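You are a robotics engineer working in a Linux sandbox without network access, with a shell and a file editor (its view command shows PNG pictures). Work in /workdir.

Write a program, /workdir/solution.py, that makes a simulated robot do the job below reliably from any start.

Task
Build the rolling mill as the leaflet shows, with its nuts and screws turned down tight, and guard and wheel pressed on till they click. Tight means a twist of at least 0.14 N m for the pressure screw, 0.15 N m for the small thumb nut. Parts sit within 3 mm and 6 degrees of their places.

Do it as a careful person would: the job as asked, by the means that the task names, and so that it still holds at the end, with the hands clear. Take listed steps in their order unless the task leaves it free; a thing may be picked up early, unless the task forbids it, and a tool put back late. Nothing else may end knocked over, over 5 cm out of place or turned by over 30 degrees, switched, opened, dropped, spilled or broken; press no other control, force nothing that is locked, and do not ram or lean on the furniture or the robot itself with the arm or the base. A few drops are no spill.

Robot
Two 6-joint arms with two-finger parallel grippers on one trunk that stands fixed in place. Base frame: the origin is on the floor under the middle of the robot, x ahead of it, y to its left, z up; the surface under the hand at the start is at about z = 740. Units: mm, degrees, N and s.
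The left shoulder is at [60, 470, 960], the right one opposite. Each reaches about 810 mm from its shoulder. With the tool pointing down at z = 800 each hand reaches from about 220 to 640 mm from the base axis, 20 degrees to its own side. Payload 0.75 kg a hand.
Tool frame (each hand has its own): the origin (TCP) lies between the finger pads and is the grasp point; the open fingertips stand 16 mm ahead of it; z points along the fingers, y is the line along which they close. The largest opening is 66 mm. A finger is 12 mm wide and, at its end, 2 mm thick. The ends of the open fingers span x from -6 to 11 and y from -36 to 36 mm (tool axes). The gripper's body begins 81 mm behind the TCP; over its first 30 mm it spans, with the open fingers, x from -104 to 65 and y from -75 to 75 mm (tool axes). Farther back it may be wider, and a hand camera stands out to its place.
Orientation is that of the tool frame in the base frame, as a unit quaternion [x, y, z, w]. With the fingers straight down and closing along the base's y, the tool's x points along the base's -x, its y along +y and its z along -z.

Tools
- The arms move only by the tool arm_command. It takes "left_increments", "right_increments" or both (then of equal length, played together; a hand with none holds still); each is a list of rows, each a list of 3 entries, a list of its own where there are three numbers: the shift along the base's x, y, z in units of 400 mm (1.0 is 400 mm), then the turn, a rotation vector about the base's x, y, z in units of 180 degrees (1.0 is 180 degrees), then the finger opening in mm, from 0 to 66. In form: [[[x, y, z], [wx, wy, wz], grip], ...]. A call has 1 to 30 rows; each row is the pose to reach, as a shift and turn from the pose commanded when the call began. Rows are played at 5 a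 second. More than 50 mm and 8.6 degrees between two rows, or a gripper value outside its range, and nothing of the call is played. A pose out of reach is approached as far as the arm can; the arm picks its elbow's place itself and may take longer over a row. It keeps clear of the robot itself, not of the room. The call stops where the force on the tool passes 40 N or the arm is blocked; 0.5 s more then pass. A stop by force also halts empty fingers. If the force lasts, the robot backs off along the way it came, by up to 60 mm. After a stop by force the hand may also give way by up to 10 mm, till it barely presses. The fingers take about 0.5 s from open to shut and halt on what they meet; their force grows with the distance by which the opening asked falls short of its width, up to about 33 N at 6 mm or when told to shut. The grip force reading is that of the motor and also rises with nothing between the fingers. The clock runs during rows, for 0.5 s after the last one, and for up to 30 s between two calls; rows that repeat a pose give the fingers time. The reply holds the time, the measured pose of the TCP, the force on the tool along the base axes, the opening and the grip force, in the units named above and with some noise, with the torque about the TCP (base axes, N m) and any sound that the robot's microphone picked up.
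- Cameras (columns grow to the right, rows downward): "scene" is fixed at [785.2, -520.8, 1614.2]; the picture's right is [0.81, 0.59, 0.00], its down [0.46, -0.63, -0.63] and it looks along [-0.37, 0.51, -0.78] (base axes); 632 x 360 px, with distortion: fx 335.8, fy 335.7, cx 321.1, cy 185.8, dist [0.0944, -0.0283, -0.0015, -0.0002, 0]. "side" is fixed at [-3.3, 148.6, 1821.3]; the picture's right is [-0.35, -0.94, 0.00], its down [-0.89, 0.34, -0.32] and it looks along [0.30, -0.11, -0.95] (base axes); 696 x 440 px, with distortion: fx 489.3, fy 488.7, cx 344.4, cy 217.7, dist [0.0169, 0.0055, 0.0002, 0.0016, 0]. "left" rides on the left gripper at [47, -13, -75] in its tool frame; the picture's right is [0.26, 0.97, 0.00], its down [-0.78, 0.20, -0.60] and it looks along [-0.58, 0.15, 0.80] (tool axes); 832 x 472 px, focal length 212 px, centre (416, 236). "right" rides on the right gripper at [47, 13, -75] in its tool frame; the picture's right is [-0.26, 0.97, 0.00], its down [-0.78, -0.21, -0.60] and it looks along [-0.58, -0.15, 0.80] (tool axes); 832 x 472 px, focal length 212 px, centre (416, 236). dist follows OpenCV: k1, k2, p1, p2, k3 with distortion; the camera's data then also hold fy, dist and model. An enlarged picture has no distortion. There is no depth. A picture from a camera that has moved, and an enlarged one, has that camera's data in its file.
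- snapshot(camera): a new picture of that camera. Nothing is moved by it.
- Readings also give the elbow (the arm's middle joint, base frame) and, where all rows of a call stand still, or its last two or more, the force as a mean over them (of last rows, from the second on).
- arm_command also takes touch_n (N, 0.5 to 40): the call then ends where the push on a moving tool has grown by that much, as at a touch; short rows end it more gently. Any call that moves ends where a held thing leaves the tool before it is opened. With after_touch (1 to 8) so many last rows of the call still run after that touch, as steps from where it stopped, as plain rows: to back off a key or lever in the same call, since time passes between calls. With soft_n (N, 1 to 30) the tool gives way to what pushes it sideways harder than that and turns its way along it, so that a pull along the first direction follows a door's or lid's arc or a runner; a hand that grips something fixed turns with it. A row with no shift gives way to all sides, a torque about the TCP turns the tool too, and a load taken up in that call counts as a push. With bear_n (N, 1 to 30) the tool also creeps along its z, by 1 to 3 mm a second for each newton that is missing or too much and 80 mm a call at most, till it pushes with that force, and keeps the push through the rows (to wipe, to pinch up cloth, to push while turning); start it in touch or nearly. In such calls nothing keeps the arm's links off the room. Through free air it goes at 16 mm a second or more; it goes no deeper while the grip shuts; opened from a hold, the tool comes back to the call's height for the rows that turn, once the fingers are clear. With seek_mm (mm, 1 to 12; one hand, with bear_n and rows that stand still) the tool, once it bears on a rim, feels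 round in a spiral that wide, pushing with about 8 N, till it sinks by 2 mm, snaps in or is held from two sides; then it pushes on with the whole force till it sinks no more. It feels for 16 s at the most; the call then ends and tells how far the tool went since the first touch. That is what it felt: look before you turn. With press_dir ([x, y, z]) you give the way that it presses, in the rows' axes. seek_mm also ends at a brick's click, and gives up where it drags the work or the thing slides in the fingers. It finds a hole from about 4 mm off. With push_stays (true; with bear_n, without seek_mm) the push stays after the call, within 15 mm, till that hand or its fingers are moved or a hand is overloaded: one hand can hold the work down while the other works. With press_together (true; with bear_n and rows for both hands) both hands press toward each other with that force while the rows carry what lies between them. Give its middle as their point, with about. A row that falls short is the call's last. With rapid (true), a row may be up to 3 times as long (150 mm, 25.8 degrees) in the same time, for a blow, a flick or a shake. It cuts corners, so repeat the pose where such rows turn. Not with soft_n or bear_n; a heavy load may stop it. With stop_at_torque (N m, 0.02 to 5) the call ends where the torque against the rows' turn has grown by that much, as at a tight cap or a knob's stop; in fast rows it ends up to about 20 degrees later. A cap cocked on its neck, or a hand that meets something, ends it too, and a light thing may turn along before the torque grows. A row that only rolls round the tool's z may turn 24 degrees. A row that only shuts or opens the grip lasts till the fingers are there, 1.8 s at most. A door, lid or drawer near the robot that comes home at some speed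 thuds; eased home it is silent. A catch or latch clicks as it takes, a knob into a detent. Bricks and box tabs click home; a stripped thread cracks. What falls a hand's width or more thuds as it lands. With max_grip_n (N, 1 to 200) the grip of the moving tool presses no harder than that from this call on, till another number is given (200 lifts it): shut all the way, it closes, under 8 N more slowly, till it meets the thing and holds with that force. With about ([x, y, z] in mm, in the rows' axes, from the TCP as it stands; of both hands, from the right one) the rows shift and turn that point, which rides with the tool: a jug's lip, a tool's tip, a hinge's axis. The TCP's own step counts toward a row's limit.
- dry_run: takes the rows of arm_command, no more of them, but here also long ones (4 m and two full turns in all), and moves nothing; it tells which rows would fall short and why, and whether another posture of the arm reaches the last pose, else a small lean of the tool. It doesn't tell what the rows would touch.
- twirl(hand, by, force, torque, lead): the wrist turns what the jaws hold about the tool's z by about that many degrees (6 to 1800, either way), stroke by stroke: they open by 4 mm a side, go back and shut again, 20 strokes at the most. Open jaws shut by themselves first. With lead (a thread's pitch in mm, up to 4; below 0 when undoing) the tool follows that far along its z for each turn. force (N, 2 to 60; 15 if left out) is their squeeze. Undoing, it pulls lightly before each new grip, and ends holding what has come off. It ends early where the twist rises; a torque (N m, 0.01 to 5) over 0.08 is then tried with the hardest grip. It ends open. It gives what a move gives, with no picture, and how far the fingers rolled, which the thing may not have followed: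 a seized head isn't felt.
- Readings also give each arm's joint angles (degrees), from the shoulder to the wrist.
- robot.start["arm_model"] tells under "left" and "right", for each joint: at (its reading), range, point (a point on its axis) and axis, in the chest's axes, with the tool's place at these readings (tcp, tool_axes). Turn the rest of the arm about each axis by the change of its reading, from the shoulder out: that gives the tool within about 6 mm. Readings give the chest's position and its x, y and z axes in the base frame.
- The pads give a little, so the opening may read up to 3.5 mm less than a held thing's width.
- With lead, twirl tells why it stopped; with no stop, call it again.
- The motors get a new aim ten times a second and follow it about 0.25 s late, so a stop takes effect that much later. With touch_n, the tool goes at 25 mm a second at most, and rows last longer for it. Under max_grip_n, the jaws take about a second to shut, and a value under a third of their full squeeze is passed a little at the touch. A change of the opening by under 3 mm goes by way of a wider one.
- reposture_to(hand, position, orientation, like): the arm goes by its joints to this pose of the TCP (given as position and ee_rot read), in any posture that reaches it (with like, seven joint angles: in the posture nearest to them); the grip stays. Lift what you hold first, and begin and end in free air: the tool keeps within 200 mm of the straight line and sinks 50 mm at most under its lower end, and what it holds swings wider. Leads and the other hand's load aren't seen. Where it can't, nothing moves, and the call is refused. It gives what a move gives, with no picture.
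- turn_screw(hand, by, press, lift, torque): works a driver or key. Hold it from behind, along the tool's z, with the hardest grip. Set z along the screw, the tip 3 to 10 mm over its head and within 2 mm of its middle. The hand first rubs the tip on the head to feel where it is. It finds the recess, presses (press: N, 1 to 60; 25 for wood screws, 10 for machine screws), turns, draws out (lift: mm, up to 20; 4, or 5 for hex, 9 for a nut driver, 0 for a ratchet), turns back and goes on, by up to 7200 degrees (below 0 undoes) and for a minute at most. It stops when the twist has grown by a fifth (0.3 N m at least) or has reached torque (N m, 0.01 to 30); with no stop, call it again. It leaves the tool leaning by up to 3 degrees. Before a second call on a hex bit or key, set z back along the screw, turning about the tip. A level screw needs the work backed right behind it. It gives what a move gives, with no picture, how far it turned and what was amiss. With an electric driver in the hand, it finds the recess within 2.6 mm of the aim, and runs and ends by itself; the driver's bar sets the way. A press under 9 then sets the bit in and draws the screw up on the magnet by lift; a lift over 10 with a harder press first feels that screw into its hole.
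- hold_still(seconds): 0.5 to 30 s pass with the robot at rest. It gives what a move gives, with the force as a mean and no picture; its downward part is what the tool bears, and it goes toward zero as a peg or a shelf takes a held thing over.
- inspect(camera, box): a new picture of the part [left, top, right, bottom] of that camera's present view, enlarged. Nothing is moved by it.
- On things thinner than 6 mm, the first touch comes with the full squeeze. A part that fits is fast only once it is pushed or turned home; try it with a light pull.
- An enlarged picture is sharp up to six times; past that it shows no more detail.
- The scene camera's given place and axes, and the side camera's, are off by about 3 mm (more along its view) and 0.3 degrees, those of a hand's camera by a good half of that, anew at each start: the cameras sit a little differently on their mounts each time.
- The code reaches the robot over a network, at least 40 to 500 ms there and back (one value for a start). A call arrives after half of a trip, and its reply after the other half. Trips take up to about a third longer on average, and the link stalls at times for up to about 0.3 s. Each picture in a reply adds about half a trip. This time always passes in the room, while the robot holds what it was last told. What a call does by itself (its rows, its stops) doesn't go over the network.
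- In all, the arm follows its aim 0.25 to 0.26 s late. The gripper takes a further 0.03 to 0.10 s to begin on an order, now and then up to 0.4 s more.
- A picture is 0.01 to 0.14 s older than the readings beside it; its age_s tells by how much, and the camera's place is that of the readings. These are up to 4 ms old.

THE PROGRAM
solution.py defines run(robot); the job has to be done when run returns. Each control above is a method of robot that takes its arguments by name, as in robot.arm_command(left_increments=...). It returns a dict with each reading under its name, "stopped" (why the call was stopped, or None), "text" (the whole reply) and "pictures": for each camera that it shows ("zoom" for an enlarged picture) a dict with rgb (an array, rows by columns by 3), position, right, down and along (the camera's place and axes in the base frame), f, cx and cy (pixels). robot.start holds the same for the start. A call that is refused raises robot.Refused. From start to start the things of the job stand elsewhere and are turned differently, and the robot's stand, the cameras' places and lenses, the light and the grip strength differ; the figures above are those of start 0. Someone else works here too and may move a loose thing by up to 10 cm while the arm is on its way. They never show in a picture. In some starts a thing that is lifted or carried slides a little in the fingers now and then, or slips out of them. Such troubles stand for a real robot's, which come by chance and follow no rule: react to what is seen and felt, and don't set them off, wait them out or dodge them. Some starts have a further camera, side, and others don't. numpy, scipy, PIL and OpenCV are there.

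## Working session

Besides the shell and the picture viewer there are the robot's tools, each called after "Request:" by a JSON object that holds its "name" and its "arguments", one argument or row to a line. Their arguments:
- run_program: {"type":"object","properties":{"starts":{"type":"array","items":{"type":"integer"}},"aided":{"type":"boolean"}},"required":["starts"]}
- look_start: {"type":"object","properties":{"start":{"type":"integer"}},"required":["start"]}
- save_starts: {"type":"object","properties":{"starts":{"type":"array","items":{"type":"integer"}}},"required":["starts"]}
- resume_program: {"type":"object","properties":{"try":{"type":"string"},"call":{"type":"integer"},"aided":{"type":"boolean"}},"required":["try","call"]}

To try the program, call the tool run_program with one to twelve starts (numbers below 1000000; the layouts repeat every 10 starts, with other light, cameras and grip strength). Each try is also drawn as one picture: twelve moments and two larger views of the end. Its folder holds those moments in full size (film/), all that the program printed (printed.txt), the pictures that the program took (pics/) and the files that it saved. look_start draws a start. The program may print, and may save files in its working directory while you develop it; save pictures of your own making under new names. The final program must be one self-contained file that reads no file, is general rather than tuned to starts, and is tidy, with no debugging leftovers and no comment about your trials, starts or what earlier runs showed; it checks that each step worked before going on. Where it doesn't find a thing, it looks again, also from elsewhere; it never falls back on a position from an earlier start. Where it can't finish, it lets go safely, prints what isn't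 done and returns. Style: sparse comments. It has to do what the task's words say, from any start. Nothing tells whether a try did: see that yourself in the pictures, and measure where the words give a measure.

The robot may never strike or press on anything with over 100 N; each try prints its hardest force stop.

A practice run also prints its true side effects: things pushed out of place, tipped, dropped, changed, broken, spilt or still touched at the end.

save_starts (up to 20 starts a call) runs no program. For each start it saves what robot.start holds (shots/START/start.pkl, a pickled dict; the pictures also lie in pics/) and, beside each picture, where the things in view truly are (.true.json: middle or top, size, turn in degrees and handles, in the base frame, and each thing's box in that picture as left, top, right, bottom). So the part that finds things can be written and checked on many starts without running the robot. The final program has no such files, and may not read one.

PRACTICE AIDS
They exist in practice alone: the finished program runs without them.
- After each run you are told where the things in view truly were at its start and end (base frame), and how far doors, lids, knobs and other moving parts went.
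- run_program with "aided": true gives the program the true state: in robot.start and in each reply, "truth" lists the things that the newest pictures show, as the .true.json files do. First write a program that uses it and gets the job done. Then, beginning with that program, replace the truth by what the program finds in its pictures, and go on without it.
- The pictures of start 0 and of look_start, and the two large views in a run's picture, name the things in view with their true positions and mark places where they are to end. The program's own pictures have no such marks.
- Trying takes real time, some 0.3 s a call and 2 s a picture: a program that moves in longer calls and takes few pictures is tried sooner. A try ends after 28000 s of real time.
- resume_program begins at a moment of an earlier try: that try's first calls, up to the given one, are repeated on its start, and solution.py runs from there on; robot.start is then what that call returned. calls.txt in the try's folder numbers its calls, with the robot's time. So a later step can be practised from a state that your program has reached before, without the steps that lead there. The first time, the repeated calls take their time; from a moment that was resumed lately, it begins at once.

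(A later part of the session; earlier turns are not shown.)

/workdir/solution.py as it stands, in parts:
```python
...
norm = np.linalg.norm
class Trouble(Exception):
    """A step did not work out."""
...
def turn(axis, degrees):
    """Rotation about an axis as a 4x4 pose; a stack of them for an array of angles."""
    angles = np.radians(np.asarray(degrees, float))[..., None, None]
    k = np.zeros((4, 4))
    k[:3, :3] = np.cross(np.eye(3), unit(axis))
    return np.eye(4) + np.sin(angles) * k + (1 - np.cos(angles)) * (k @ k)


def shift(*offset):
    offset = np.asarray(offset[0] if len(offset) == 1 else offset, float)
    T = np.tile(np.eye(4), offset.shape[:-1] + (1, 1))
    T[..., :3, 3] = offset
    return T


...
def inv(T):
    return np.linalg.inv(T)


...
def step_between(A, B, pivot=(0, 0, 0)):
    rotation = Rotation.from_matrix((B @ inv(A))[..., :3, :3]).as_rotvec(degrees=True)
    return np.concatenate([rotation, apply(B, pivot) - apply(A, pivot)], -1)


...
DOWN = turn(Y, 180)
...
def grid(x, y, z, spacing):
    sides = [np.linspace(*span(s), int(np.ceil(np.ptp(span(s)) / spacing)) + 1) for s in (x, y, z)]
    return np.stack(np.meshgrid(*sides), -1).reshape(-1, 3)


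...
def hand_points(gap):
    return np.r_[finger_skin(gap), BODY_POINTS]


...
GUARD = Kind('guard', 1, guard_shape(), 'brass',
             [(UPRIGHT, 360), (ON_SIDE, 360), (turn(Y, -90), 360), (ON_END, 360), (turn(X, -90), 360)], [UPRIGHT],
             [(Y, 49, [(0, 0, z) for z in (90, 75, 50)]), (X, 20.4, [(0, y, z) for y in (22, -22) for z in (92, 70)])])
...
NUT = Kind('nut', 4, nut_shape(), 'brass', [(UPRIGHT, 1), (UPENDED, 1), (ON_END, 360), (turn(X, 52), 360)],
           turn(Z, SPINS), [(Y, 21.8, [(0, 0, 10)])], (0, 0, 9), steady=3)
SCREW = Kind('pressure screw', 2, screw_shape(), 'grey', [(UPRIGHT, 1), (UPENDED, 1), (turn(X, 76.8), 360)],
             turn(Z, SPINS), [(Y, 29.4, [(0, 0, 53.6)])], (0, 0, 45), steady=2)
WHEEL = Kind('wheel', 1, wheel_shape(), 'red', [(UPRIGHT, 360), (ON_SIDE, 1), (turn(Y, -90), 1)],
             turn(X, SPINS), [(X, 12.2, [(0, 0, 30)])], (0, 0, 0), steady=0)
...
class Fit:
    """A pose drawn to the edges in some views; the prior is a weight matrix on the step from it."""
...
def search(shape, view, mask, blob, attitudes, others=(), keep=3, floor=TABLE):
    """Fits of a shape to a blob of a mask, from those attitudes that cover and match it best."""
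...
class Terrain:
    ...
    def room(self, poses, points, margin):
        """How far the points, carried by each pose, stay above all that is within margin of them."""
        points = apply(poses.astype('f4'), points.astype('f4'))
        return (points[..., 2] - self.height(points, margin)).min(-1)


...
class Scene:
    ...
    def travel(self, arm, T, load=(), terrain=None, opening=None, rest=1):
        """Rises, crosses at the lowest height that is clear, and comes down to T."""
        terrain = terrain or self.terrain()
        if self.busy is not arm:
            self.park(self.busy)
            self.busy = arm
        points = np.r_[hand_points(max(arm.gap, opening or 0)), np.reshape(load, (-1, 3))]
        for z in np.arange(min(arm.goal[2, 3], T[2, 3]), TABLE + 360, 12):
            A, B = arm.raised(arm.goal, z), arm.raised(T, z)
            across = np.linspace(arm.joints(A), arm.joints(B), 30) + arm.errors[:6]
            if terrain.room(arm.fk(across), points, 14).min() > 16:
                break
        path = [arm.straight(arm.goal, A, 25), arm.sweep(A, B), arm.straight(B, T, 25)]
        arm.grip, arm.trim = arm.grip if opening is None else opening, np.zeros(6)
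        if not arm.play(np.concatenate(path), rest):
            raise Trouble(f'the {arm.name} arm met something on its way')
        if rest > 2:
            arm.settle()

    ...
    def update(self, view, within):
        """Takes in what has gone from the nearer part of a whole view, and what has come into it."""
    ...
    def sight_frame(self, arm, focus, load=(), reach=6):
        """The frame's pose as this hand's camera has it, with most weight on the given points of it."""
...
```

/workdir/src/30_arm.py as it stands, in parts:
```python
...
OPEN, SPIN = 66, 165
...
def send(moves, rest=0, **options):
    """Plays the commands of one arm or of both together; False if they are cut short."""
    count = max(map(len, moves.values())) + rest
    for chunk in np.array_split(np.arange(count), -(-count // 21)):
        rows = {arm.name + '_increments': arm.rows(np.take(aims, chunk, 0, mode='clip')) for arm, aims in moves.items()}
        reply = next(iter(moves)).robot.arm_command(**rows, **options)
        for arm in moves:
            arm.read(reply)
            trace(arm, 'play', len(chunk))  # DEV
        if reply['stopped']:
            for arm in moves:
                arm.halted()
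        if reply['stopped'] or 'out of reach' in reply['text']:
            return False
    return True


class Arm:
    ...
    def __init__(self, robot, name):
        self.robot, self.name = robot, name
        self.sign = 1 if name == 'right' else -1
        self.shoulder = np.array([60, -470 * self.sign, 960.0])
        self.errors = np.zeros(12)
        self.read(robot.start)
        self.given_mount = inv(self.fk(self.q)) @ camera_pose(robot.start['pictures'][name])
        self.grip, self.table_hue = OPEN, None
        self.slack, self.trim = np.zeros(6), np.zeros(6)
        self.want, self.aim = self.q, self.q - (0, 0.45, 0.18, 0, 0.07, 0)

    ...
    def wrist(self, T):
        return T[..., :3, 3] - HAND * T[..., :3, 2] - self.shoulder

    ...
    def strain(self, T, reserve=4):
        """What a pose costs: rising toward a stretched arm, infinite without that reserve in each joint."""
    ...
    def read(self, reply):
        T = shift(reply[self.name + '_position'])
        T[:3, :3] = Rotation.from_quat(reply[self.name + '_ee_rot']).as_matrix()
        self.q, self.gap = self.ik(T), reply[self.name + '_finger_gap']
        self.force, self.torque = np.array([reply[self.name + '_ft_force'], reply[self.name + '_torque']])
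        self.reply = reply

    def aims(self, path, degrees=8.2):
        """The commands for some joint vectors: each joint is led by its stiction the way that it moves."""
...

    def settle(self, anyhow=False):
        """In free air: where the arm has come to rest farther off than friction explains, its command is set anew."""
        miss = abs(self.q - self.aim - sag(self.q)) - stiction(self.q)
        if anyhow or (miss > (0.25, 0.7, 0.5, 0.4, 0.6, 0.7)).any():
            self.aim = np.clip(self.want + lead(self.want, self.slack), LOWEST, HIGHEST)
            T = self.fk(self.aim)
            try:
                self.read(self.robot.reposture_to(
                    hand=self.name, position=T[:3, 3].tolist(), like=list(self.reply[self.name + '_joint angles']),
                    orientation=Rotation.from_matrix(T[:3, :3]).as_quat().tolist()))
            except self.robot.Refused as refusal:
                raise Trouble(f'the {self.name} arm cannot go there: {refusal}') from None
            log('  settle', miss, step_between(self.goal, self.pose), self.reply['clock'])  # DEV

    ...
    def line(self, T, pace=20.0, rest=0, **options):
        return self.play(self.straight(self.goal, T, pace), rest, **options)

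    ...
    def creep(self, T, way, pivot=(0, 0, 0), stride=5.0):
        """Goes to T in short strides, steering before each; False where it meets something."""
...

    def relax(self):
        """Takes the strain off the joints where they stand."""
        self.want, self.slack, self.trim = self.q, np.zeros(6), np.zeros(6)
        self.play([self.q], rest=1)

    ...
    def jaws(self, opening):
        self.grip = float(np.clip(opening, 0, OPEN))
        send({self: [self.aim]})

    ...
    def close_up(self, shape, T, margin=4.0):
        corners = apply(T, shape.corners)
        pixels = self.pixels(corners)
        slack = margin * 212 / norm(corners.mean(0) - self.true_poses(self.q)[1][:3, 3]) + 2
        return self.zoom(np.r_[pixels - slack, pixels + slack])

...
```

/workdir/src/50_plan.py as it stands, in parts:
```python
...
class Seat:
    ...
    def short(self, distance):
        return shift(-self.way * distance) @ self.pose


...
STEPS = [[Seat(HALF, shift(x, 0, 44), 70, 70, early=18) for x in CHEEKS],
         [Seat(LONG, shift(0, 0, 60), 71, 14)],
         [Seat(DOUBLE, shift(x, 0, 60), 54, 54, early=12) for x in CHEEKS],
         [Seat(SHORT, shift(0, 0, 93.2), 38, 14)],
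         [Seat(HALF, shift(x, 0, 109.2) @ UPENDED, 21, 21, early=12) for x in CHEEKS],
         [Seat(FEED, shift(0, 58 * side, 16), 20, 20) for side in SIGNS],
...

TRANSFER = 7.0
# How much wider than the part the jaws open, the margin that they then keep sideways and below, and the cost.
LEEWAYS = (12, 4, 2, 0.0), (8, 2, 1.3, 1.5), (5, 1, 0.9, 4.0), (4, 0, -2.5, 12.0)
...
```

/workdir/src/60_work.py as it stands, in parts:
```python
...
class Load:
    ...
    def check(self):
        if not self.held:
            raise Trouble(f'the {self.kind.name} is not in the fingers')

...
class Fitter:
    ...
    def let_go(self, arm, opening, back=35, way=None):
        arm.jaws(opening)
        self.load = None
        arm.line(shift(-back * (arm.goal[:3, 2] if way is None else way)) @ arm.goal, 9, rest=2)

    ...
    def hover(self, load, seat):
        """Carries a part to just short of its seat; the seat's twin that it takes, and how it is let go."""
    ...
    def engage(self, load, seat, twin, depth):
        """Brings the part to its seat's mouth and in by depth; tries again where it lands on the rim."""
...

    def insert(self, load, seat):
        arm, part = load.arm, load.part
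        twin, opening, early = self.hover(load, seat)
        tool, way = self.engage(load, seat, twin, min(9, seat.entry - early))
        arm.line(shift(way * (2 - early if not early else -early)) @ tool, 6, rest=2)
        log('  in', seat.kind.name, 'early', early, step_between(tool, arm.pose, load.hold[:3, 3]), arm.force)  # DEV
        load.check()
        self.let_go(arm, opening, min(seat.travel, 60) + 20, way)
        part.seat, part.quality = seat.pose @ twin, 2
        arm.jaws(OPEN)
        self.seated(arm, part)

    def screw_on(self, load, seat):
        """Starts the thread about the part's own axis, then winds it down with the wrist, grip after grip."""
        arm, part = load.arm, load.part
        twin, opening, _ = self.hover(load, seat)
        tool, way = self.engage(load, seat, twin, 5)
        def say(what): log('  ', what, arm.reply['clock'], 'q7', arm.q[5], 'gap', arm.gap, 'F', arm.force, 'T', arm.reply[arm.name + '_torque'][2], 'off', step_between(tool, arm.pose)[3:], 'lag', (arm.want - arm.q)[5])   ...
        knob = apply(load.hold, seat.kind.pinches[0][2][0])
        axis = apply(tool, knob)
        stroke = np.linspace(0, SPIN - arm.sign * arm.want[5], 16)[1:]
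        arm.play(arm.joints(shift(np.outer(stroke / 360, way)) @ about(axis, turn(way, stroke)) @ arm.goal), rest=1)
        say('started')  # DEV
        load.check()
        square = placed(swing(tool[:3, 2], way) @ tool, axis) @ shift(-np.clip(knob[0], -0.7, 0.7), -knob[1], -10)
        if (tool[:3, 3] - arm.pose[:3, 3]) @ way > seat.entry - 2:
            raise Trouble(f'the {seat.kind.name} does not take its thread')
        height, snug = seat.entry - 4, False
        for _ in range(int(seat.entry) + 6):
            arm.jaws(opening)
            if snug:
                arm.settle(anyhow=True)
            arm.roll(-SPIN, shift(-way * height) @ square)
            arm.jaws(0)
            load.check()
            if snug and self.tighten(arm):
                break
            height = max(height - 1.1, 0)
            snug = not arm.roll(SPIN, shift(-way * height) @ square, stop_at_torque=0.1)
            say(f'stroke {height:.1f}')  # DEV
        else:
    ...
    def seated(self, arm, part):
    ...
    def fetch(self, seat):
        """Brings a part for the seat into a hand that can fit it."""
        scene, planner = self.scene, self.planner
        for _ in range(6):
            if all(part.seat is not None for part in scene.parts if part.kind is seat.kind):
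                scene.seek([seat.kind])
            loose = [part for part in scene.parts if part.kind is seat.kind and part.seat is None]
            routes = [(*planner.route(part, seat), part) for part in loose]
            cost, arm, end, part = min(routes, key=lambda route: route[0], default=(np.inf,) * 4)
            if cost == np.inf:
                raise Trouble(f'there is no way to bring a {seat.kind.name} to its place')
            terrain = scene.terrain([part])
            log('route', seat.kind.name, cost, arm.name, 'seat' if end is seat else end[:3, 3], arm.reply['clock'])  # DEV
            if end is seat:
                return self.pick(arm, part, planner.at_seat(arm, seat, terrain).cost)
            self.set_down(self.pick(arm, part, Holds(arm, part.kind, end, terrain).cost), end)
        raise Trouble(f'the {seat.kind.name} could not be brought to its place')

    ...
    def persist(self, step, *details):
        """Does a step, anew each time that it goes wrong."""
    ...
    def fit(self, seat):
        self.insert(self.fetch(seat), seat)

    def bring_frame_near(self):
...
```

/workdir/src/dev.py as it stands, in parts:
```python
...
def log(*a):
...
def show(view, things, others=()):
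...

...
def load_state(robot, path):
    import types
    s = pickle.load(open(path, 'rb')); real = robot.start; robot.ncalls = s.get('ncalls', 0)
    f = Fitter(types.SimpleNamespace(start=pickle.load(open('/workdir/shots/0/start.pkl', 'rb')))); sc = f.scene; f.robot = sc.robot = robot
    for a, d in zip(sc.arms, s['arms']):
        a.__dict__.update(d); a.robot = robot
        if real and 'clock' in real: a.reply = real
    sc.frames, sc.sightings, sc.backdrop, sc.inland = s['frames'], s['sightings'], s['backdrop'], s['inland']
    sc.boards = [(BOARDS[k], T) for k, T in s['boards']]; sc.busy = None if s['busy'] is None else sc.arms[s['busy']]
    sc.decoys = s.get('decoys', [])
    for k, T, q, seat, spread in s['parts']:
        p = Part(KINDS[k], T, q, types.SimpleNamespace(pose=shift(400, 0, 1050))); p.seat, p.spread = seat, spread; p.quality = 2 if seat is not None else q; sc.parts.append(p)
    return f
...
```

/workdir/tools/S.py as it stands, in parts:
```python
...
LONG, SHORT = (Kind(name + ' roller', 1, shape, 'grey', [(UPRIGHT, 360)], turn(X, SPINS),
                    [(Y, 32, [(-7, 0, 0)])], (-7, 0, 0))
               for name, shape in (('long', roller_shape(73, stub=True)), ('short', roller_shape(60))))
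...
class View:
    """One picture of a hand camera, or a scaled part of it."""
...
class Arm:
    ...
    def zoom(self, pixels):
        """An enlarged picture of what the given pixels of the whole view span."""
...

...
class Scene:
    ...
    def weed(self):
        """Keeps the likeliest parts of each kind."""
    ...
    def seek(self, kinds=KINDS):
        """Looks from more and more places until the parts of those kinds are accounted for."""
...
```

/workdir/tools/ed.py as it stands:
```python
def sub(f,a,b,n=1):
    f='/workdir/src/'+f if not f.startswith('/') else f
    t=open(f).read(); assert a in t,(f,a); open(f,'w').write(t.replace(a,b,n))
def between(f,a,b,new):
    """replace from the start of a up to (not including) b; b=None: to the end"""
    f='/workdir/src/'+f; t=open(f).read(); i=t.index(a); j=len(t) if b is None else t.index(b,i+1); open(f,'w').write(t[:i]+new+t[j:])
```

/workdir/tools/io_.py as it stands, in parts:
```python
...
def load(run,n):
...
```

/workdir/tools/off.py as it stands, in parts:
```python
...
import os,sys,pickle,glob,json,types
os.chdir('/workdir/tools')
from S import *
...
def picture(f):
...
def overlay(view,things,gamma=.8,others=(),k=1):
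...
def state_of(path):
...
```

```bash
cd /workdir && W=190 tools/L 33 | sed -n '1,/route wheel/p' | grep "seated\|TROUBLE\|STOP\|EXC\|settle";  sed -n '/route wheel/,$p' runs/033*/log.txt | cut -c1-170 | tail -58
```

```text
 settle [-0.13 0.84 -0.36 0.36 0.34 0.39] [ 0.26 -0.47 0.07 3.08 2.3 2.35] 290.80
seated half bearing 0.94 0.46 [-0.1 0.08 -0.02 -0.39 1.25 -1.54]
 settle [0.14 0.84 0.08 0.22 0.06 0.22] [ 0.15 -0.41 -0.11 2.03 0.01 1.15] 339.70
seated half bearing 0.89 0.58 [ 2.01 0.35 -0.14 0.36 -0.2 -1.68]
seated long roller 0.55 0.86 [ 0.04 -4.01 0.51 1.14 -0.12 8.04]
 settle [-0.02 -0.09 0.41 0.05 0.64 -0.12] [ 0.17 0.23 0.3 -0.48 0.73 -0.06] 439.40
TROUBLE the double bearing is not in the fingers
STOP left 453.40 stopped in row 1 (left hand): the held thing left the tool; the commanded pose is now the measured one [-1.3 1.2 -0.7]
 settle [-0.13 0.44 -0.09 -0.12 -0.23 -0.17] [ 0.14 0.1 -0.09 -0.41 0.39 -1. ] 454.30
seated double bearing 0.88 0.66 [-0.05 0.05 -0.21 -0.35 -0.2 0.21]
 settle [-0.07 -0.23 -0.12 0.56 0.18 -0.08] [ 0.22 0.52 0.33 -1.96 1.45 -4.36] 566.30
seated double bearing 0.92 0.43 [ 2.22 -0.11 -0. -0.46 5.74 4.65]
route wheel 5.88 right seat 377.80
 settle [-0.1 -0.34 -0.31 -0.05 0.66 0.25] [-0.06 0.06 0.02 1.73 1.22 0.15] 601.00
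 examine wheel 0.79 [0.79 0.98 0. 1. ] [-0.07 -3.32 -0.01 -1.9 0.15 0.96]
 [o043]
pick right wheel [ 515.51 -356.72 794.74] cost 0.00 2.72 3.16 tilt 7.50 open 24.20 12.20 askew 0
 creep [ 0.18 0.09 0.18 -0.12 -0.16 0.35] [3.7 1.7 4.8]
 creep [-0.09 0.09 -0.37 0.22 0.01 0.58] [ 3.7 -0.2 5.1]
 creep [ 0.04 -0.03 -0.13 -0.84 -0.76 -0.1 ] [4.1 0.6 5.2]
 gap 11.70 [2.3 0.2 6.5]
 settle [-0.11 -0.78 0.05 0.5 0.62 0.03] [-0.28 0.47 -0.31 -2.52 0.22 -4.36] 621.20
 held wheel 0.86 0.58 [-0.03 0.84 0.09 -0.53 0.5 -0.9 ] 11.90
 [o044]
q [ 81.23 62.11 37.26 -39.49 72.93 -93.74] tilt 39.47 hold [-6.54 0.45 54.44]
 frame 0.84 0.20 [-0.12 0.19 -0.57 -0.14 2.25 1.44]
 [o045]
 [o046]
 creep [-0.45 0.13 -0.11 0.03 -2.6 -4.98] [ 4.8 33.4 -6.5]
 creep [-0.37 -0.21 0.06 1.05 -1.56 -2.94] [ 4.5 32.7 -5.5]
 creep [-0.35 -0.55 0.08 2.79 -0.86 0. ] [ 4.7 31.1 -6.8]
 engage wheel before [-0.35 -0.55 0.08 0.79 16.02 -0.03] in 7.86 of 8 [-0.41 -0.18 0.21 -0.74 6.86 -0.41] [ 3.4 29.6 -6.7]
EXC File "solution.py", line 146, in guarded | try: fn() | File "solution.py", line 2129, in go | arm.line(tool,3,rest=2); log('at',step_between(tool,arm.pose),arm.force,
SAVED end clock 628.70 call 442
```

```bash
cd /workdir && cat > /tmp/e.py <<'EOF'
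import sys; sys.path.insert(0,'/workdir/tools')
from ed import *
sub('30_arm.py','''        self.reply = reply
''','''        self.reply = reply
        self.clicked |= bool(re.search('heard:.*(snap|click)', reply['text']))
''')
sub('30_arm.py','''        self.errors = np.zeros(12)
''','''        self.errors, self.clicked, self.adrift = np.zeros(12), False, False
''')
sub('30_arm.py','''    def relax(self):''','''    def press(self, way, reach):
        """Bears on, harder step by step, till something clicks."""
        for _ in range(0, reach, 2):
            if self.clicked or not self.line(shift(2 * way) @ self.goal, 2.1, rest=1):
                break
            log('    press', step_between(self.goal, self.pose), self.force, self.gap)  # DEV
        return self.clicked

    def relax(self):''')
sub('30_arm.py','''        if reply['stopped'] or 'out of reach' in reply['text']:
            return False
''','''        if reply['stopped'] or 'out of reach' in reply['text']:
            for arm in moves:
                arm.adrift = True
            return False
''')
between('30_arm.py','    def settle(','            self.aim = np.clip(self.want','''    def settle(self):
        """In free air: after a move was cut short, or with the arm well off its goal, its command is set anew."""
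        miss = step_between(self.goal, self.pose)
        if self.adrift or norm(miss[:3]) > 3 or norm(miss[3:]) > 12:
            self.adrift = False
''')
sub('60_work.py','''            if snug:
                arm.settle(anyhow=True)
''','''            if snug:
                arm.settle()
''')
sub('60_work.py','arm.settle(anyhow=True)','arm.settle()')
sub('dev.py',"a.__dict__.update(d); a.robot = robot","a.__dict__.update(d); a.robot = robot; a.adrift = True")
between('60_work.py','    def insert(','    def screw_on(','''    def insert(self, load, seat):
        arm, part = load.arm, load.part
        twin, opening, early = self.hover(load, seat)
        tool, way = self.engage(load, seat, twin, min(9, seat.entry - early))
        arm.clicked = False
        arm.line(shift(way * (2 - early if not early else -early)) @ tool, 6, rest=2)
        log('  in', seat.kind.name, 'early', early, step_between(tool, arm.pose, load.hold[:3, 3]), arm.force)  # DEV
        if seat.kind is GUARD:
            if not arm.press(way, 16):
                raise Trouble('the guard does not click')
            arm.line(tool, 6)
        load.check()
        self.let_go(arm, opening, min(seat.travel, 60) + 20, way)
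        part.seat, part.quality = seat.pose @ twin, 2
        arm.jaws(OPEN)
        self.seated(arm, part)

    def hang_wheel(self, load, seat):
        """Starts the wheel on its stub: held by the rim, it would cock if it were pressed."""
        twin, opening, _ = self.hover(load, seat)
        self.engage(load, seat, twin, 11)
        load.check()
        self.let_go(load.arm, opening, 45)
        load.part.seat, load.part.quality = seat.pose @ twin, 2

    def press_wheel(self, seat):
        """Presses on the hub with both fingertips."""
        scene = self.scene
        wheel = next(part for part in scene.parts if part.kind is WHEEL)
        terrain, pushes = scene.terrain([wheel]), seat.pose @ HUB_PUSHES
        tools, out = scene.frame @ pushes, shift(scene.frame[:3, 0] * 30)
        walled = np.where(terrain.room(tools, hand_points(HUB_GAP), 6) > 5, 0, np.inf)
        costs = [arm.strain(tools) + arm.strain(out @ tools) + walled
                 + (np.maximum(norm(arm.wrist(tools), axis=1) - 480, 0) / 40) ** 2 for arm in scene.arms]
        side, k = np.unravel_index(np.argmin(costs), (2, len(tools)))
        log('press wheel', side, k, np.min(costs, 1), tools[k][:3, 2])  # DEV
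        if costs[side][k] == np.inf:
            raise Trouble('no hand gets at the hub of the wheel')
        arm = scene.arms[side]
        scene.travel(arm, out @ tools[k], opening=HUB_GAP, rest=3)
        frame = scene.sight_frame(arm, grid((40, 95), 45, (20, 110), 99)).pose
        view = arm.close_up(WHEEL.shape, frame @ seat.pose, 12)
        fit = max((Fit(WHEEL.shape, frame @ seat.short(d), [view], 4) for d in (0, 5, 10)), key=lambda fit: fit.score)
        show(view, [(WHEEL.shape, fit.pose)])  # DEV
        log('  wheel', fit.score, fit.seen, step_between(seat.pose, inv(frame) @ fit.pose))  # DEV
        tool, way = frame @ pushes[k], frame[:3, :3] @ seat.way
        arm.clicked = False
        arm.creep(shift(-way * 12) @ tool, way, (0, 0, 16))
        arm.line(tool, 3, rest=1)
        log('  at hub', step_between(tool, arm.pose), arm.force, arm.clicked)  # DEV
        arm.press(way, 24)
        log('  pressed', step_between(tool, arm.pose), arm.force, arm.clicked)  # DEV
        arm.line(out @ tool, 8, rest=1)
        if not arm.clicked:
            raise Trouble('the wheel does not click')

''')
sub('60_work.py','''        self.insert(self.fetch(seat), seat)
''','''        way = {NUT: self.screw_on, SCREW: self.screw_on, WHEEL: self.hang_wheel}.get(seat.kind, self.insert)
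        way(self.fetch(seat), seat)
''')
sub('50_plan.py','''TRANSFER = 7.0
''','''# Tool poses in the wheel's axes with the edges of the fingertips, that far apart, on the hub's face.
HUB_GAP = 16.5
HUB_PUSHES = np.concatenate([shift(7.5, 0, 0) @ turn(X, np.arange(-60, 61, 15)) @ turn(Y, slant) @ DOWN
                             @ turn(Z, spin) @ shift(-edge, 0, -16)
                             for slant in (45, 55, 65) for spin, edge in ((0, 10), (180, -6))])

TRANSFER = 7.0
''')
EOF
python3 /tmp/e.py && cat > /tmp/x.txt <<'EOF'
for seat in STEPS[0]+STEPS[1]+STEPS[10]: f.persist(f.fit,seat)
f.press_wheel(seat)
f.seated(sc.busy,[p for p in sc.parts if p.kind is WHEEL][0])
EOF
tools/R 024_start25/hauled "$(cat /tmp/x.txt)"; python3 -m pyflakes solution.py 2>&1 | head -5; python3 -m pylint --version 2>&1 | head -1
```

```text
2191 lines
resume call 196
python3.13: No module named pyflakes
python3.13: No module named pylint
```

Request:
{"name": "resume_program", "arguments": {
  "try": "024_start25",
  "call": 196
}}

```text
start 25: the program ran to its end; ended at 492 s after 144 calls; force stops 0; side effects: none; picture: runs/034_start25/film.png
truly, at the start (base frame, mm): mill frame middle [427.0, 41.0, 810.0], turned 98.0 degrees; long roller middle [459.0, 260.0, 773.0], turned 0.0 degrees; short roller middle [522.0, 274.0, 773.0], turned 0.0 degrees; half bearing middle [277.0, -68.0, 748.0], turned -101.0 degrees; double bearing middle [475.0, 407.0, 752.0], turned 64.0 degrees; half bearing middle [393.0, 330.0, 757.0], turned -90.0 degrees; feed table middle [634.0, -247.0, 773.0], turned 8.0 degrees; cheek yoke middle [310.0, -437.0, 749.0], turned -64.0 degrees; half bearing middle [406.0, 423.0, 748.0], turned -173.0 degrees; double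 bearing middle [562.0, 79.0, 756.0], turned -101.0 degrees; half bearing middle [321.0, 330.0, 757.0], turned -90.0 degrees; feed table middle [423.0, -287.0, 782.0], turned 162.0 degrees; cheek yoke middle [400.0, -113.0, 749.0], turned -84.0 degrees; pressure screw middle [551.0, -98.0, 770.0], turned 50.0 degrees; small thumb nut middle [685.0, -350.0, 747.0], turned 14.0 degrees; small thumb nut middle [272.0, -119.0, 747.0], turned 1.0 degrees
truly, at the end (base frame, mm): mill frame middle [323.0, 6.0, 810.0], turned 97.0 degrees; long roller middle [321.0, 24.0, 800.0], turned -174.0 degrees; short roller middle [522.0, 274.0, 773.0], turned 0.0 degrees; half bearing middle [327.0, -28.0, 792.0], turned -83.0 degrees; double bearing middle [475.0, 407.0, 752.0], turned 64.0 degrees; half bearing middle [393.0, 330.0, 757.0], turned -90.0 degrees; feed table middle [634.0, -247.0, 773.0], turned 8.0 degrees; cheek yoke middle [310.0, -437.0, 749.0], turned -64.0 degrees; half bearing middle [317.0, 64.0, 792.0], turned 97.0 degrees; double bearing middle [562.0, 79.0, 756.0], turned -101.0 degrees; half bearing middle [321.0, 330.0, 757.0], turned -90.0 degrees; feed table middle [423.0, -287.0, 782.0], turned 162.0 degrees; cheek yoke middle [400.0, -113.0, 749.0], turned -84.0 degrees; pressure screw middle [551.0, -98.0, 770.0], turned 50.0 degrees; small thumb nut middle [685.0, -350.0, 747.0], turned 14.0 degrees; small thumb nut middle [272.0, -119.0, 747.0], turned 1.0 degrees
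_wheel(seat)
    ~~~~~~~~~~~~~^^^^^^
  File "solution.py", line 2008, in press_wheel
    raise Trouble('no hand gets at the hub of the wheel')
<run_path>.Trouble: no hand gets at the hub of the wheel
```

```bash
cd /workdir && W=190 tools/L 34 | sed -n '1,/route wheel/p' | grep "TROUBLE\|STOP\|EXC\|settle";  sed -n '/route wheel/,$p' runs/034*/log.txt | cut -c1-170 | tail -58
```

```text
 settle [ 0.41 -0.62 -0.39 2.65 1.82 4.88] [ 0.53 -0.6 -0.13 3.25 2.19 1.73] 290.80
 settle [ 0.25 -0.76 -0.23 2.05 -0.9 5.94] [ 0.14 -0.41 -0.22 1.64 0.41 1.55] 339.90
route wheel 5.88 right seat 378.80
 examine wheel 0.79 [0.8 0.99 0. 1. ] [-0.1 -1.8 0. -2.17 0.27 1.2 ]
 [o022]
pick right wheel [ 515.23 -356.59 794.97] cost 0.00 2.72 3.16 tilt 5.98 open 24.20 12.20 askew 0
 creep [-0.19 0.03 -0.07 -0.38 0.63 0.55] [1.7 0.8 4.6]
 creep [-0.11 -0.32 0.51 -0.36 0.18 0.38] [2.4 1.4 5.7]
 creep [-0.1 -0.08 0.41 0.27 -0.31 -0.9 ] [-0.2 0.6 3.8]
 gap 11.70 [-8.2 -1.8 2.2]
TROUBLE the wheel is not in the fingers
lost wheel [ 516.25 -357.31 836.93]
STOP right 450.90 stopped in row 1 (right hand): the held thing left the tool; the commanded pose is now the measured one [6.5 1.6 3.4]
 settle [ 0. 0. -0. 0. 0. 0.] [-0.11 0.12 -0.01 -0.5 -0.1 -0.8 ] 451.80
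 rec False [('wheel', 0.73), ('wheel', 0.58), ('wheel', 0.42)] [0.76 0.96 0.02 1. ]
 spot red [ 524.25 -356.94 750. ] ('wheel', np.float64(0.7299941330249825), array([ 512.59, -356.48, 793.96]))
 rec False [('yoke', 0.1), ('yoke', 0.1), ('feed t', 0.05), ('short ', 0.04), ('feed t', 0.04)] [0.25 1. 0.6 1. ]
 spot grey [ 474.82 -737.34 750. ] None
 rec True [('feed t', 0.4), ('yoke', 0.32), ('yoke', 0.3), ('yoke', 0.28), ('yoke', 0.28)] [0.86 0.87 0.23 0.54]
 spot grey [651.22 -51. 750. ] ('feed table', np.float64(0.4008094578899873), array([658.66, -85.79, 761.74]))
 rec False [] 0
 spot grey [641.32 -10.15 750. ] None
 rec False [] 0
 spot copper [ 509.48 -226.68 750. ] None
route wheel 5.88 right seat 454.70
 examine wheel 0.82 [0.82 0.99 0. 1. ] [-0.07 1.21 -0.12 1.93 0.22 1.18]
 [o023]
pick right wheel [ 514.53 -356.26 795.12] cost 0.00 2.72 3.16 tilt 6.95 open 24.20 12.20 askew 0
 creep [-0.1 0.08 -0.2 -0.55 -0.18 -0.46] [2.5 0.9 4.7]
 creep [-0.13 -0.15 0.37 0.24 0.22 -0.65] [2.3 1. 5.9]
 creep [-0.13 -0.15 0.38 -1. 0.32 0.46] [2.2 1.4 4.8]
 gap 11.70 [-12.2 -3.8 1.4]
 held wheel 0.86 0.56 [ 0.67 1.23 -0.63 -0.77 -0.02 -1.33] 11.40
 [o024]
 frame 0.86 0.28 [-0.1 0.25 -0.51 -0.32 2.43 1.53]
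 [o025]
 [o026]
 creep [-0.37 0.09 -0.1 1.25 -2.7 -3.69] [ 4.4 32.8 -6.3]
 creep [-0.25 -0.28 0.38 0.98 -0.98 -2.47] [ 5.4 32.3 -6.6]
 creep [-0.2 -0.72 0.34 1.7 1.33 -0.82] [ 5.1 29.9 -6.8]
 engage wheel before [-0.2 -0.72 0.34 -0.31 18.21 -0.84] in 9.51 of 11 [-0.17 -0.34 0.26 -0.65 5.41 -0.42] [ 3.8 29.7 -5.8]
press wheel 0 0 [inf inf] [ 0.7 -0.62 -0.35]
EXC File "solution.py", line 2189, in go | f.press_wheel(seat) | File "solution.py", line 2008, in press_wheel | raise Trouble('no hand gets at the hub of the wheel') | <
SAVED end clock 491.50 call 340
```

```bash
cd /workdir && cat > /tmp/e.py <<'EOF'
import sys; sys.path.insert(0,'/workdir/tools')
from ed import *
sub('60_work.py','''        wheel = next(part for part in scene.parts if part.kind is WHEEL)
        terrain, pushes = scene.terrain([wheel]), seat.pose @ HUB_PUSHES
''','''        terrain, pushes = scene.terrain([p for p in scene.parts if p.kind in (WHEEL, LONG)]), seat.pose @ HUB_PUSHES
''')
sub('60_work.py','''                scene.seek([seat.kind])
''','''                scene.seek([seat.kind])
            scene.weed()
''')
EOF
python3 /tmp/e.py; tools/R 024_start25/hauled "$(cat /tmp/x.txt)"; cat > tools/t17.py <<'EOF'
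from off import *
f=state_of('/workdir/runs/034_start25/end.pkl'); sc=f.scene
S.log=print
sc.travel=lambda *a,**k:1/0
try: f.press_wheel(STEPS[10][0])
except ZeroDivisionError: pass
EOF
cd tools; python3 t17.py
```

```text
2191 lines
resume call 196
press wheel 0 17 [1.39  inf] [-0.52 -0.78 -0.35]
```

```bash
cd /workdir && cat > /tmp/e.py <<'EOF'
import sys; sys.path.insert(0,'/workdir/tools')
from ed import *
sub('60_work.py','''hand_points(HUB_GAP), 6) > 5, 0, np.inf)''','''hand_points(HUB_GAP), 6) > 5, 5 * tools[:, 2, 2], np.inf)''')
EOF
python3 /tmp/e.py; tools/R 024_start25/hauled "$(cat /tmp/x.txt)"; cd tools; python3 t17.py
```

```text
2191 lines
resume call 196
press wheel 0 5 [-1.57   inf] [-0.09 -0.72 -0.68]
```

Request:
{"name": "resume_program", "arguments": {
  "try": "024_start25",
  "call": 196
}}

```text
start 25: the program ran to its end; ended at 514 s after 159 calls; force stops 0; side effects: none; picture: runs/035_start25/film.png
truly, at the start (base frame, mm): mill frame middle [427.0, 41.0, 810.0], turned 98.0 degrees; long roller middle [459.0, 260.0, 773.0], turned 0.0 degrees; short roller middle [522.0, 274.0, 773.0], turned 0.0 degrees; half bearing middle [277.0, -68.0, 748.0], turned -101.0 degrees; double bearing middle [475.0, 407.0, 752.0], turned 64.0 degrees; half bearing middle [393.0, 330.0, 757.0], turned -90.0 degrees; feed table middle [634.0, -247.0, 773.0], turned 8.0 degrees; cheek yoke middle [310.0, -437.0, 749.0], turned -64.0 degrees; half bearing middle [406.0, 423.0, 748.0], turned -173.0 degrees; double bearing middle [562.0, 79.0, 756.0], turned -101.0 degrees; half bearing middle [321.0, 330.0, 757.0], turned -90.0 degrees; feed table middle [423.0, -287.0, 782.0], turned 162.0 degrees; cheek yoke middle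 [400.0, -113.0, 749.0], turned -84.0 degrees; pressure screw middle [551.0, -98.0, 770.0], turned 50.0 degrees; small thumb nut middle [685.0, -350.0, 747.0], turned 14.0 degrees; small thumb nut middle [272.0, -119.0, 747.0], turned 1.0 degrees
truly, at the end (base frame, mm): mill frame middle [323.0, 6.0, 810.0], turned 97.0 degrees; long roller middle [322.0, 24.0, 800.0], turned -173.0 degrees; short roller middle [522.0, 274.0, 773.0], turned 0.0 degrees; half bearing middle [327.0, -28.0, 792.0], turned -83.0 degrees; double bearing middle [475.0, 407.0, 752.0], turned 64.0 degrees; half bearing middle [393.0, 330.0, 757.0], turned -90.0 degrees; feed table middle [634.0, -247.0, 773.0], turned 8.0 degrees; cheek yoke middle [310.0, -437.0, 749.0], turned -64.0 degrees; half bearing middle [317.0, 64.0, 792.0], turned 97.0 degrees; double bearing middle [562.0, 79.0, 756.0], turned -101.0 degrees; half bearing middle [321.0, 330.0, 757.0], turned -90.0 degrees; feed table middle [423.0, -287.0, 782.0], turned 162.0 degrees; cheek yoke middle [400.0, -113.0, 749.0], turned -84.0 degrees; pressure screw middle [551.0, -98.0, 770.0], turned 50.0 degrees; small thumb nut middle [685.0, -350.0, 747.0], turned 14.0 degrees; small thumb nut middle [272.0, -119.0, 747.0], turned 1.0 degrees
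```

```bash
cd /workdir && W=190 tools/L 35 | grep "TROUBLE\|STOP\|EXC";  sed -n '/engage wheel/,$p' runs/035*/log.txt | cut -c1-170 | tail -58
```

```text
 engage wheel before [ 0.08 -0.37 -0.05 -0.2 17.07 -1.03] in 10.26 of 11 [-0.11 -0.37 0.15 0.14 4.74 -0.23] [ 3.9 28.4 -6.2]
press wheel 0 5 [-1.57 inf] [-0.09 -0.72 -0.68]
 frame 0.76 0.07 [-0.07 -0.21 -0.38 -0.53 0.27 0.2 ]
 [o032]
 [o033]
 [o034]
 wheel 0.33 0.94 [ 1.47 1.3 2.9 2.58 -2.09 2.19]
 creep [-0.03 -0.49 -0.06 1.05 0.92 0.31] [-6.5 6.7 6.2]
 creep [ 0.18 0.01 -0.1 0.36 0.57 0.29] [-7.4 6.6 4.9]
 creep [ 0.27 -0.04 -0.14 -0.76 0.26 -0.06] [-6.9 5.8 6.3]
 creep [ 0.14 -0.21 -0.11 -0.23 0.65 -0.06] [-6.7 6.7 6.1]
 at hub [ 0.28 -0.13 -0.16 0.19 0.54 -0.91] [-7.8 9.8 5.3] False
 press [ 0.4 -0.16 -0.08 0.22 1.53 -0.92] [-7.4 9.9 5.1] 16.10
SOUND 510.70 heard: snap
 press [ 0.45 -0.13 -0.27 -0.13 2.29 -1.01] [-8.4 9.8 6.5] 16.30
 pressed [ 0.45 -0.13 -0.27 0.35 -1.68 -1. ] [-8.4 9.8 6.5] True
 frame 0.73 0.06 [ 0.23 -0.27 -0.6 -0.2 0.32 0.19]
 [o035]
 [o036]
 [o037]
seated wheel 0.75 0.85 [-0.02 0.3 0.03 -1.91 -0.87 -0.27]
SAVED end clock 512.60 call 355
```

```bash
cd /workdir; python3 tools/ov.py 35 2 640 32 33 34 37
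```

```text
(no output)
```

View /workdir/pics/m.png

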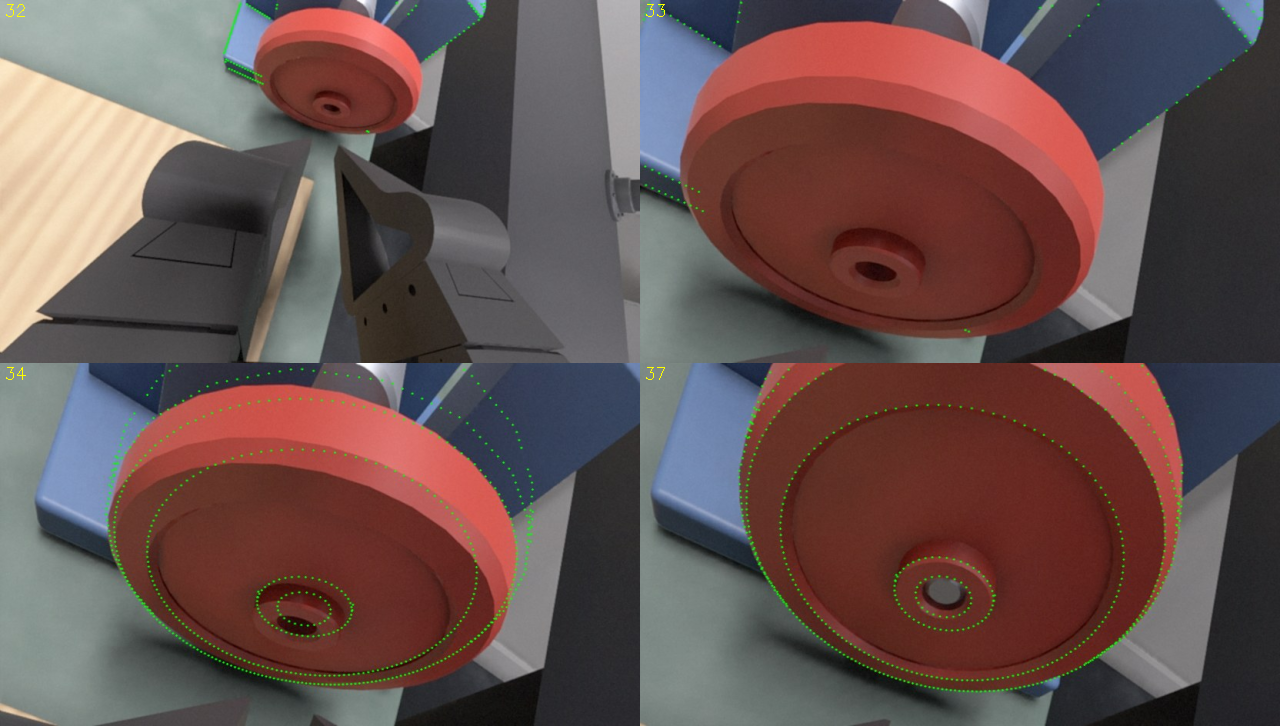

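```bash
cd /workdir && ls runs/035_start25/pics | grep png | tail -9; cat > tools/t15.py <<'EOF'
from off import *
f=state_of('/workdir/runs/035_start25/end.pkl'); sc=f.scene; arm=sc.arms[0]
seat=STEPS[10][0]; arm.gap=16
fs=sorted(glob.glob('/workdir/runs/035_start25/pics/*zoom.png'))
v=View(picture(fs[-3]),arm)
fit=max((Fit(WHEEL.shape,sc.frame@seat.short(h)@turn(Y,a),[v],5) for h in (3,8,13) for a in (0,8,16,24)),key=lambda f:f.score)
print(fs[-3],fit.score,step_between(seat.pose,inv(sc.frame)@fit.pose))
a=overlay(v,[(WHEEL.shape,fit.pose)])
r=sc.arms[1]; r.gap=12
b=[overlay(View(picture(x),r),[]) for x in fs[-6:-4]]+[cv2.imread('/workdir/runs/035_start25/o031.jpg')]
cv2.imwrite('/workdir/pics/m.png',np.vstack([np.hstack([cv2.resize(x,(640,363)) for x in row]) for row in ([a,b[0]],b[1:])]))
EOF
cd tools && python3 t15.py
```

```text
373_zoom.png
374_right.png
376_zoom.png
387_left.png
388_zoom.png
389_zoom.png
399_left.png
400_zoom.png
401_zoom.png
/workdir/runs/035_start25/pics/389_zoom.png 0.7234266974540374 [-0.75  8.15  0.27  5.73 -0.99 -0.67]
```

View /workdir/pics/m.png

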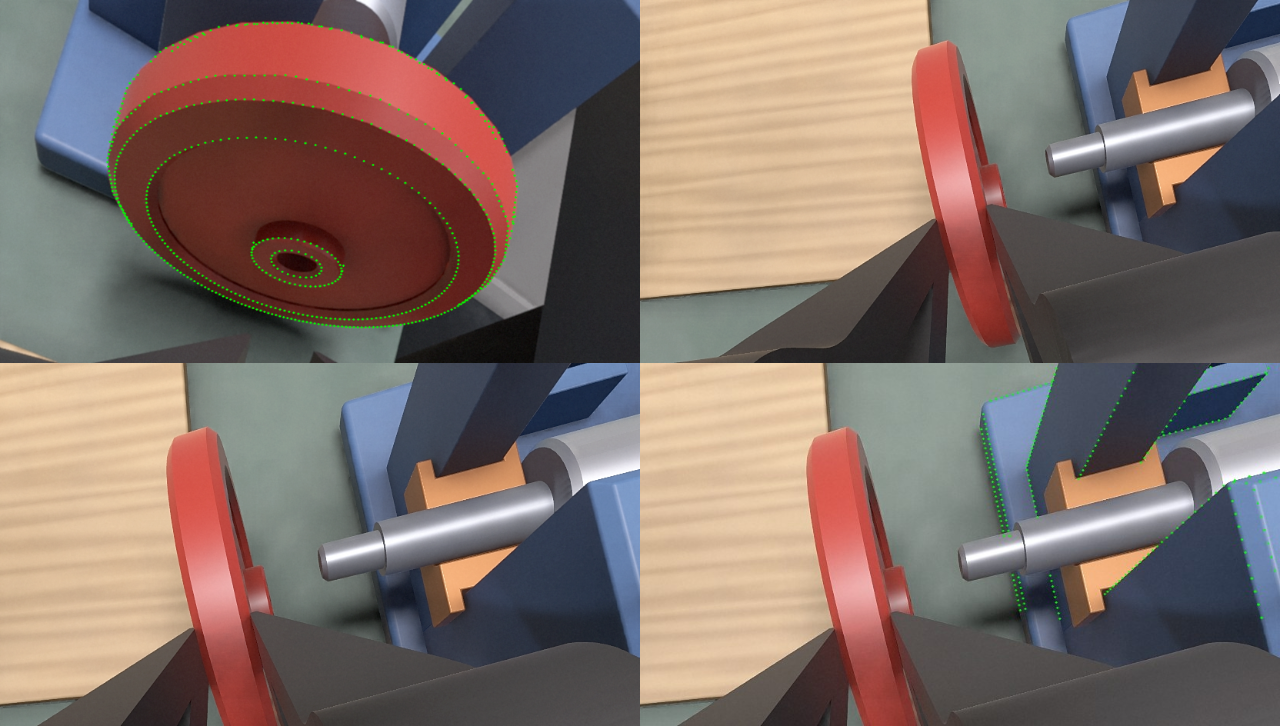

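```bash
cd /workdir && cat mains/m5.py build.py
```

```text
def run(robot):
    f=Fitter(Counting(robot)); sc=f.scene
    def go():
        for arm in sc.arms: sc.park(arm)
        spots=[(480,30),(400,30),(580,30)]
        for arm in sc.arms:
            sc.find_frame(arm,spots,moved=not sc.frames); sc.calibrate(arm); spots=[sc.frame[:2,3]]+spots
        sc.survey(); log('missing',[k.name for k in sc.missing()],[(p.kind.name[:5],p.middle.round(),round(float(p.quality),2)) for p in sc.parts])
        save_state(f,'surveyed')
        f.bring_frame_near(); save_state(f,'hauled')
        for i,step in enumerate(STEPS[:2]):
            for seat in step: f.insert(f.fetch(seat),seat)
            save_state(f,f'step{i}')
    guarded(go)
"""build.py [main.py] -> solution.py with dev logging; build.py final -> tidy file"""
import sys,glob,re
final=sys.argv[1:]==['final']; fs=sorted(glob.glob('/workdir/src/[0-9]*.py'))
if not final: fs=fs[:1]+['/workdir/src/dev.py']+fs[1:]+sys.argv[1:]
t=''.join(open(f).read() for f in fs)
if final: t=''.join(l for l in t.splitlines(True) if not l.rstrip().endswith('# DEV'))
t=re.sub(r'\n{4,}','\n\n\n',t).rstrip()+'\n'
compile(t,'s','exec'); open('/workdir/solution.py','w').write(t); open('/workdir/tools/S.py','w').write(t); print(len(t.splitlines()),'lines')
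```

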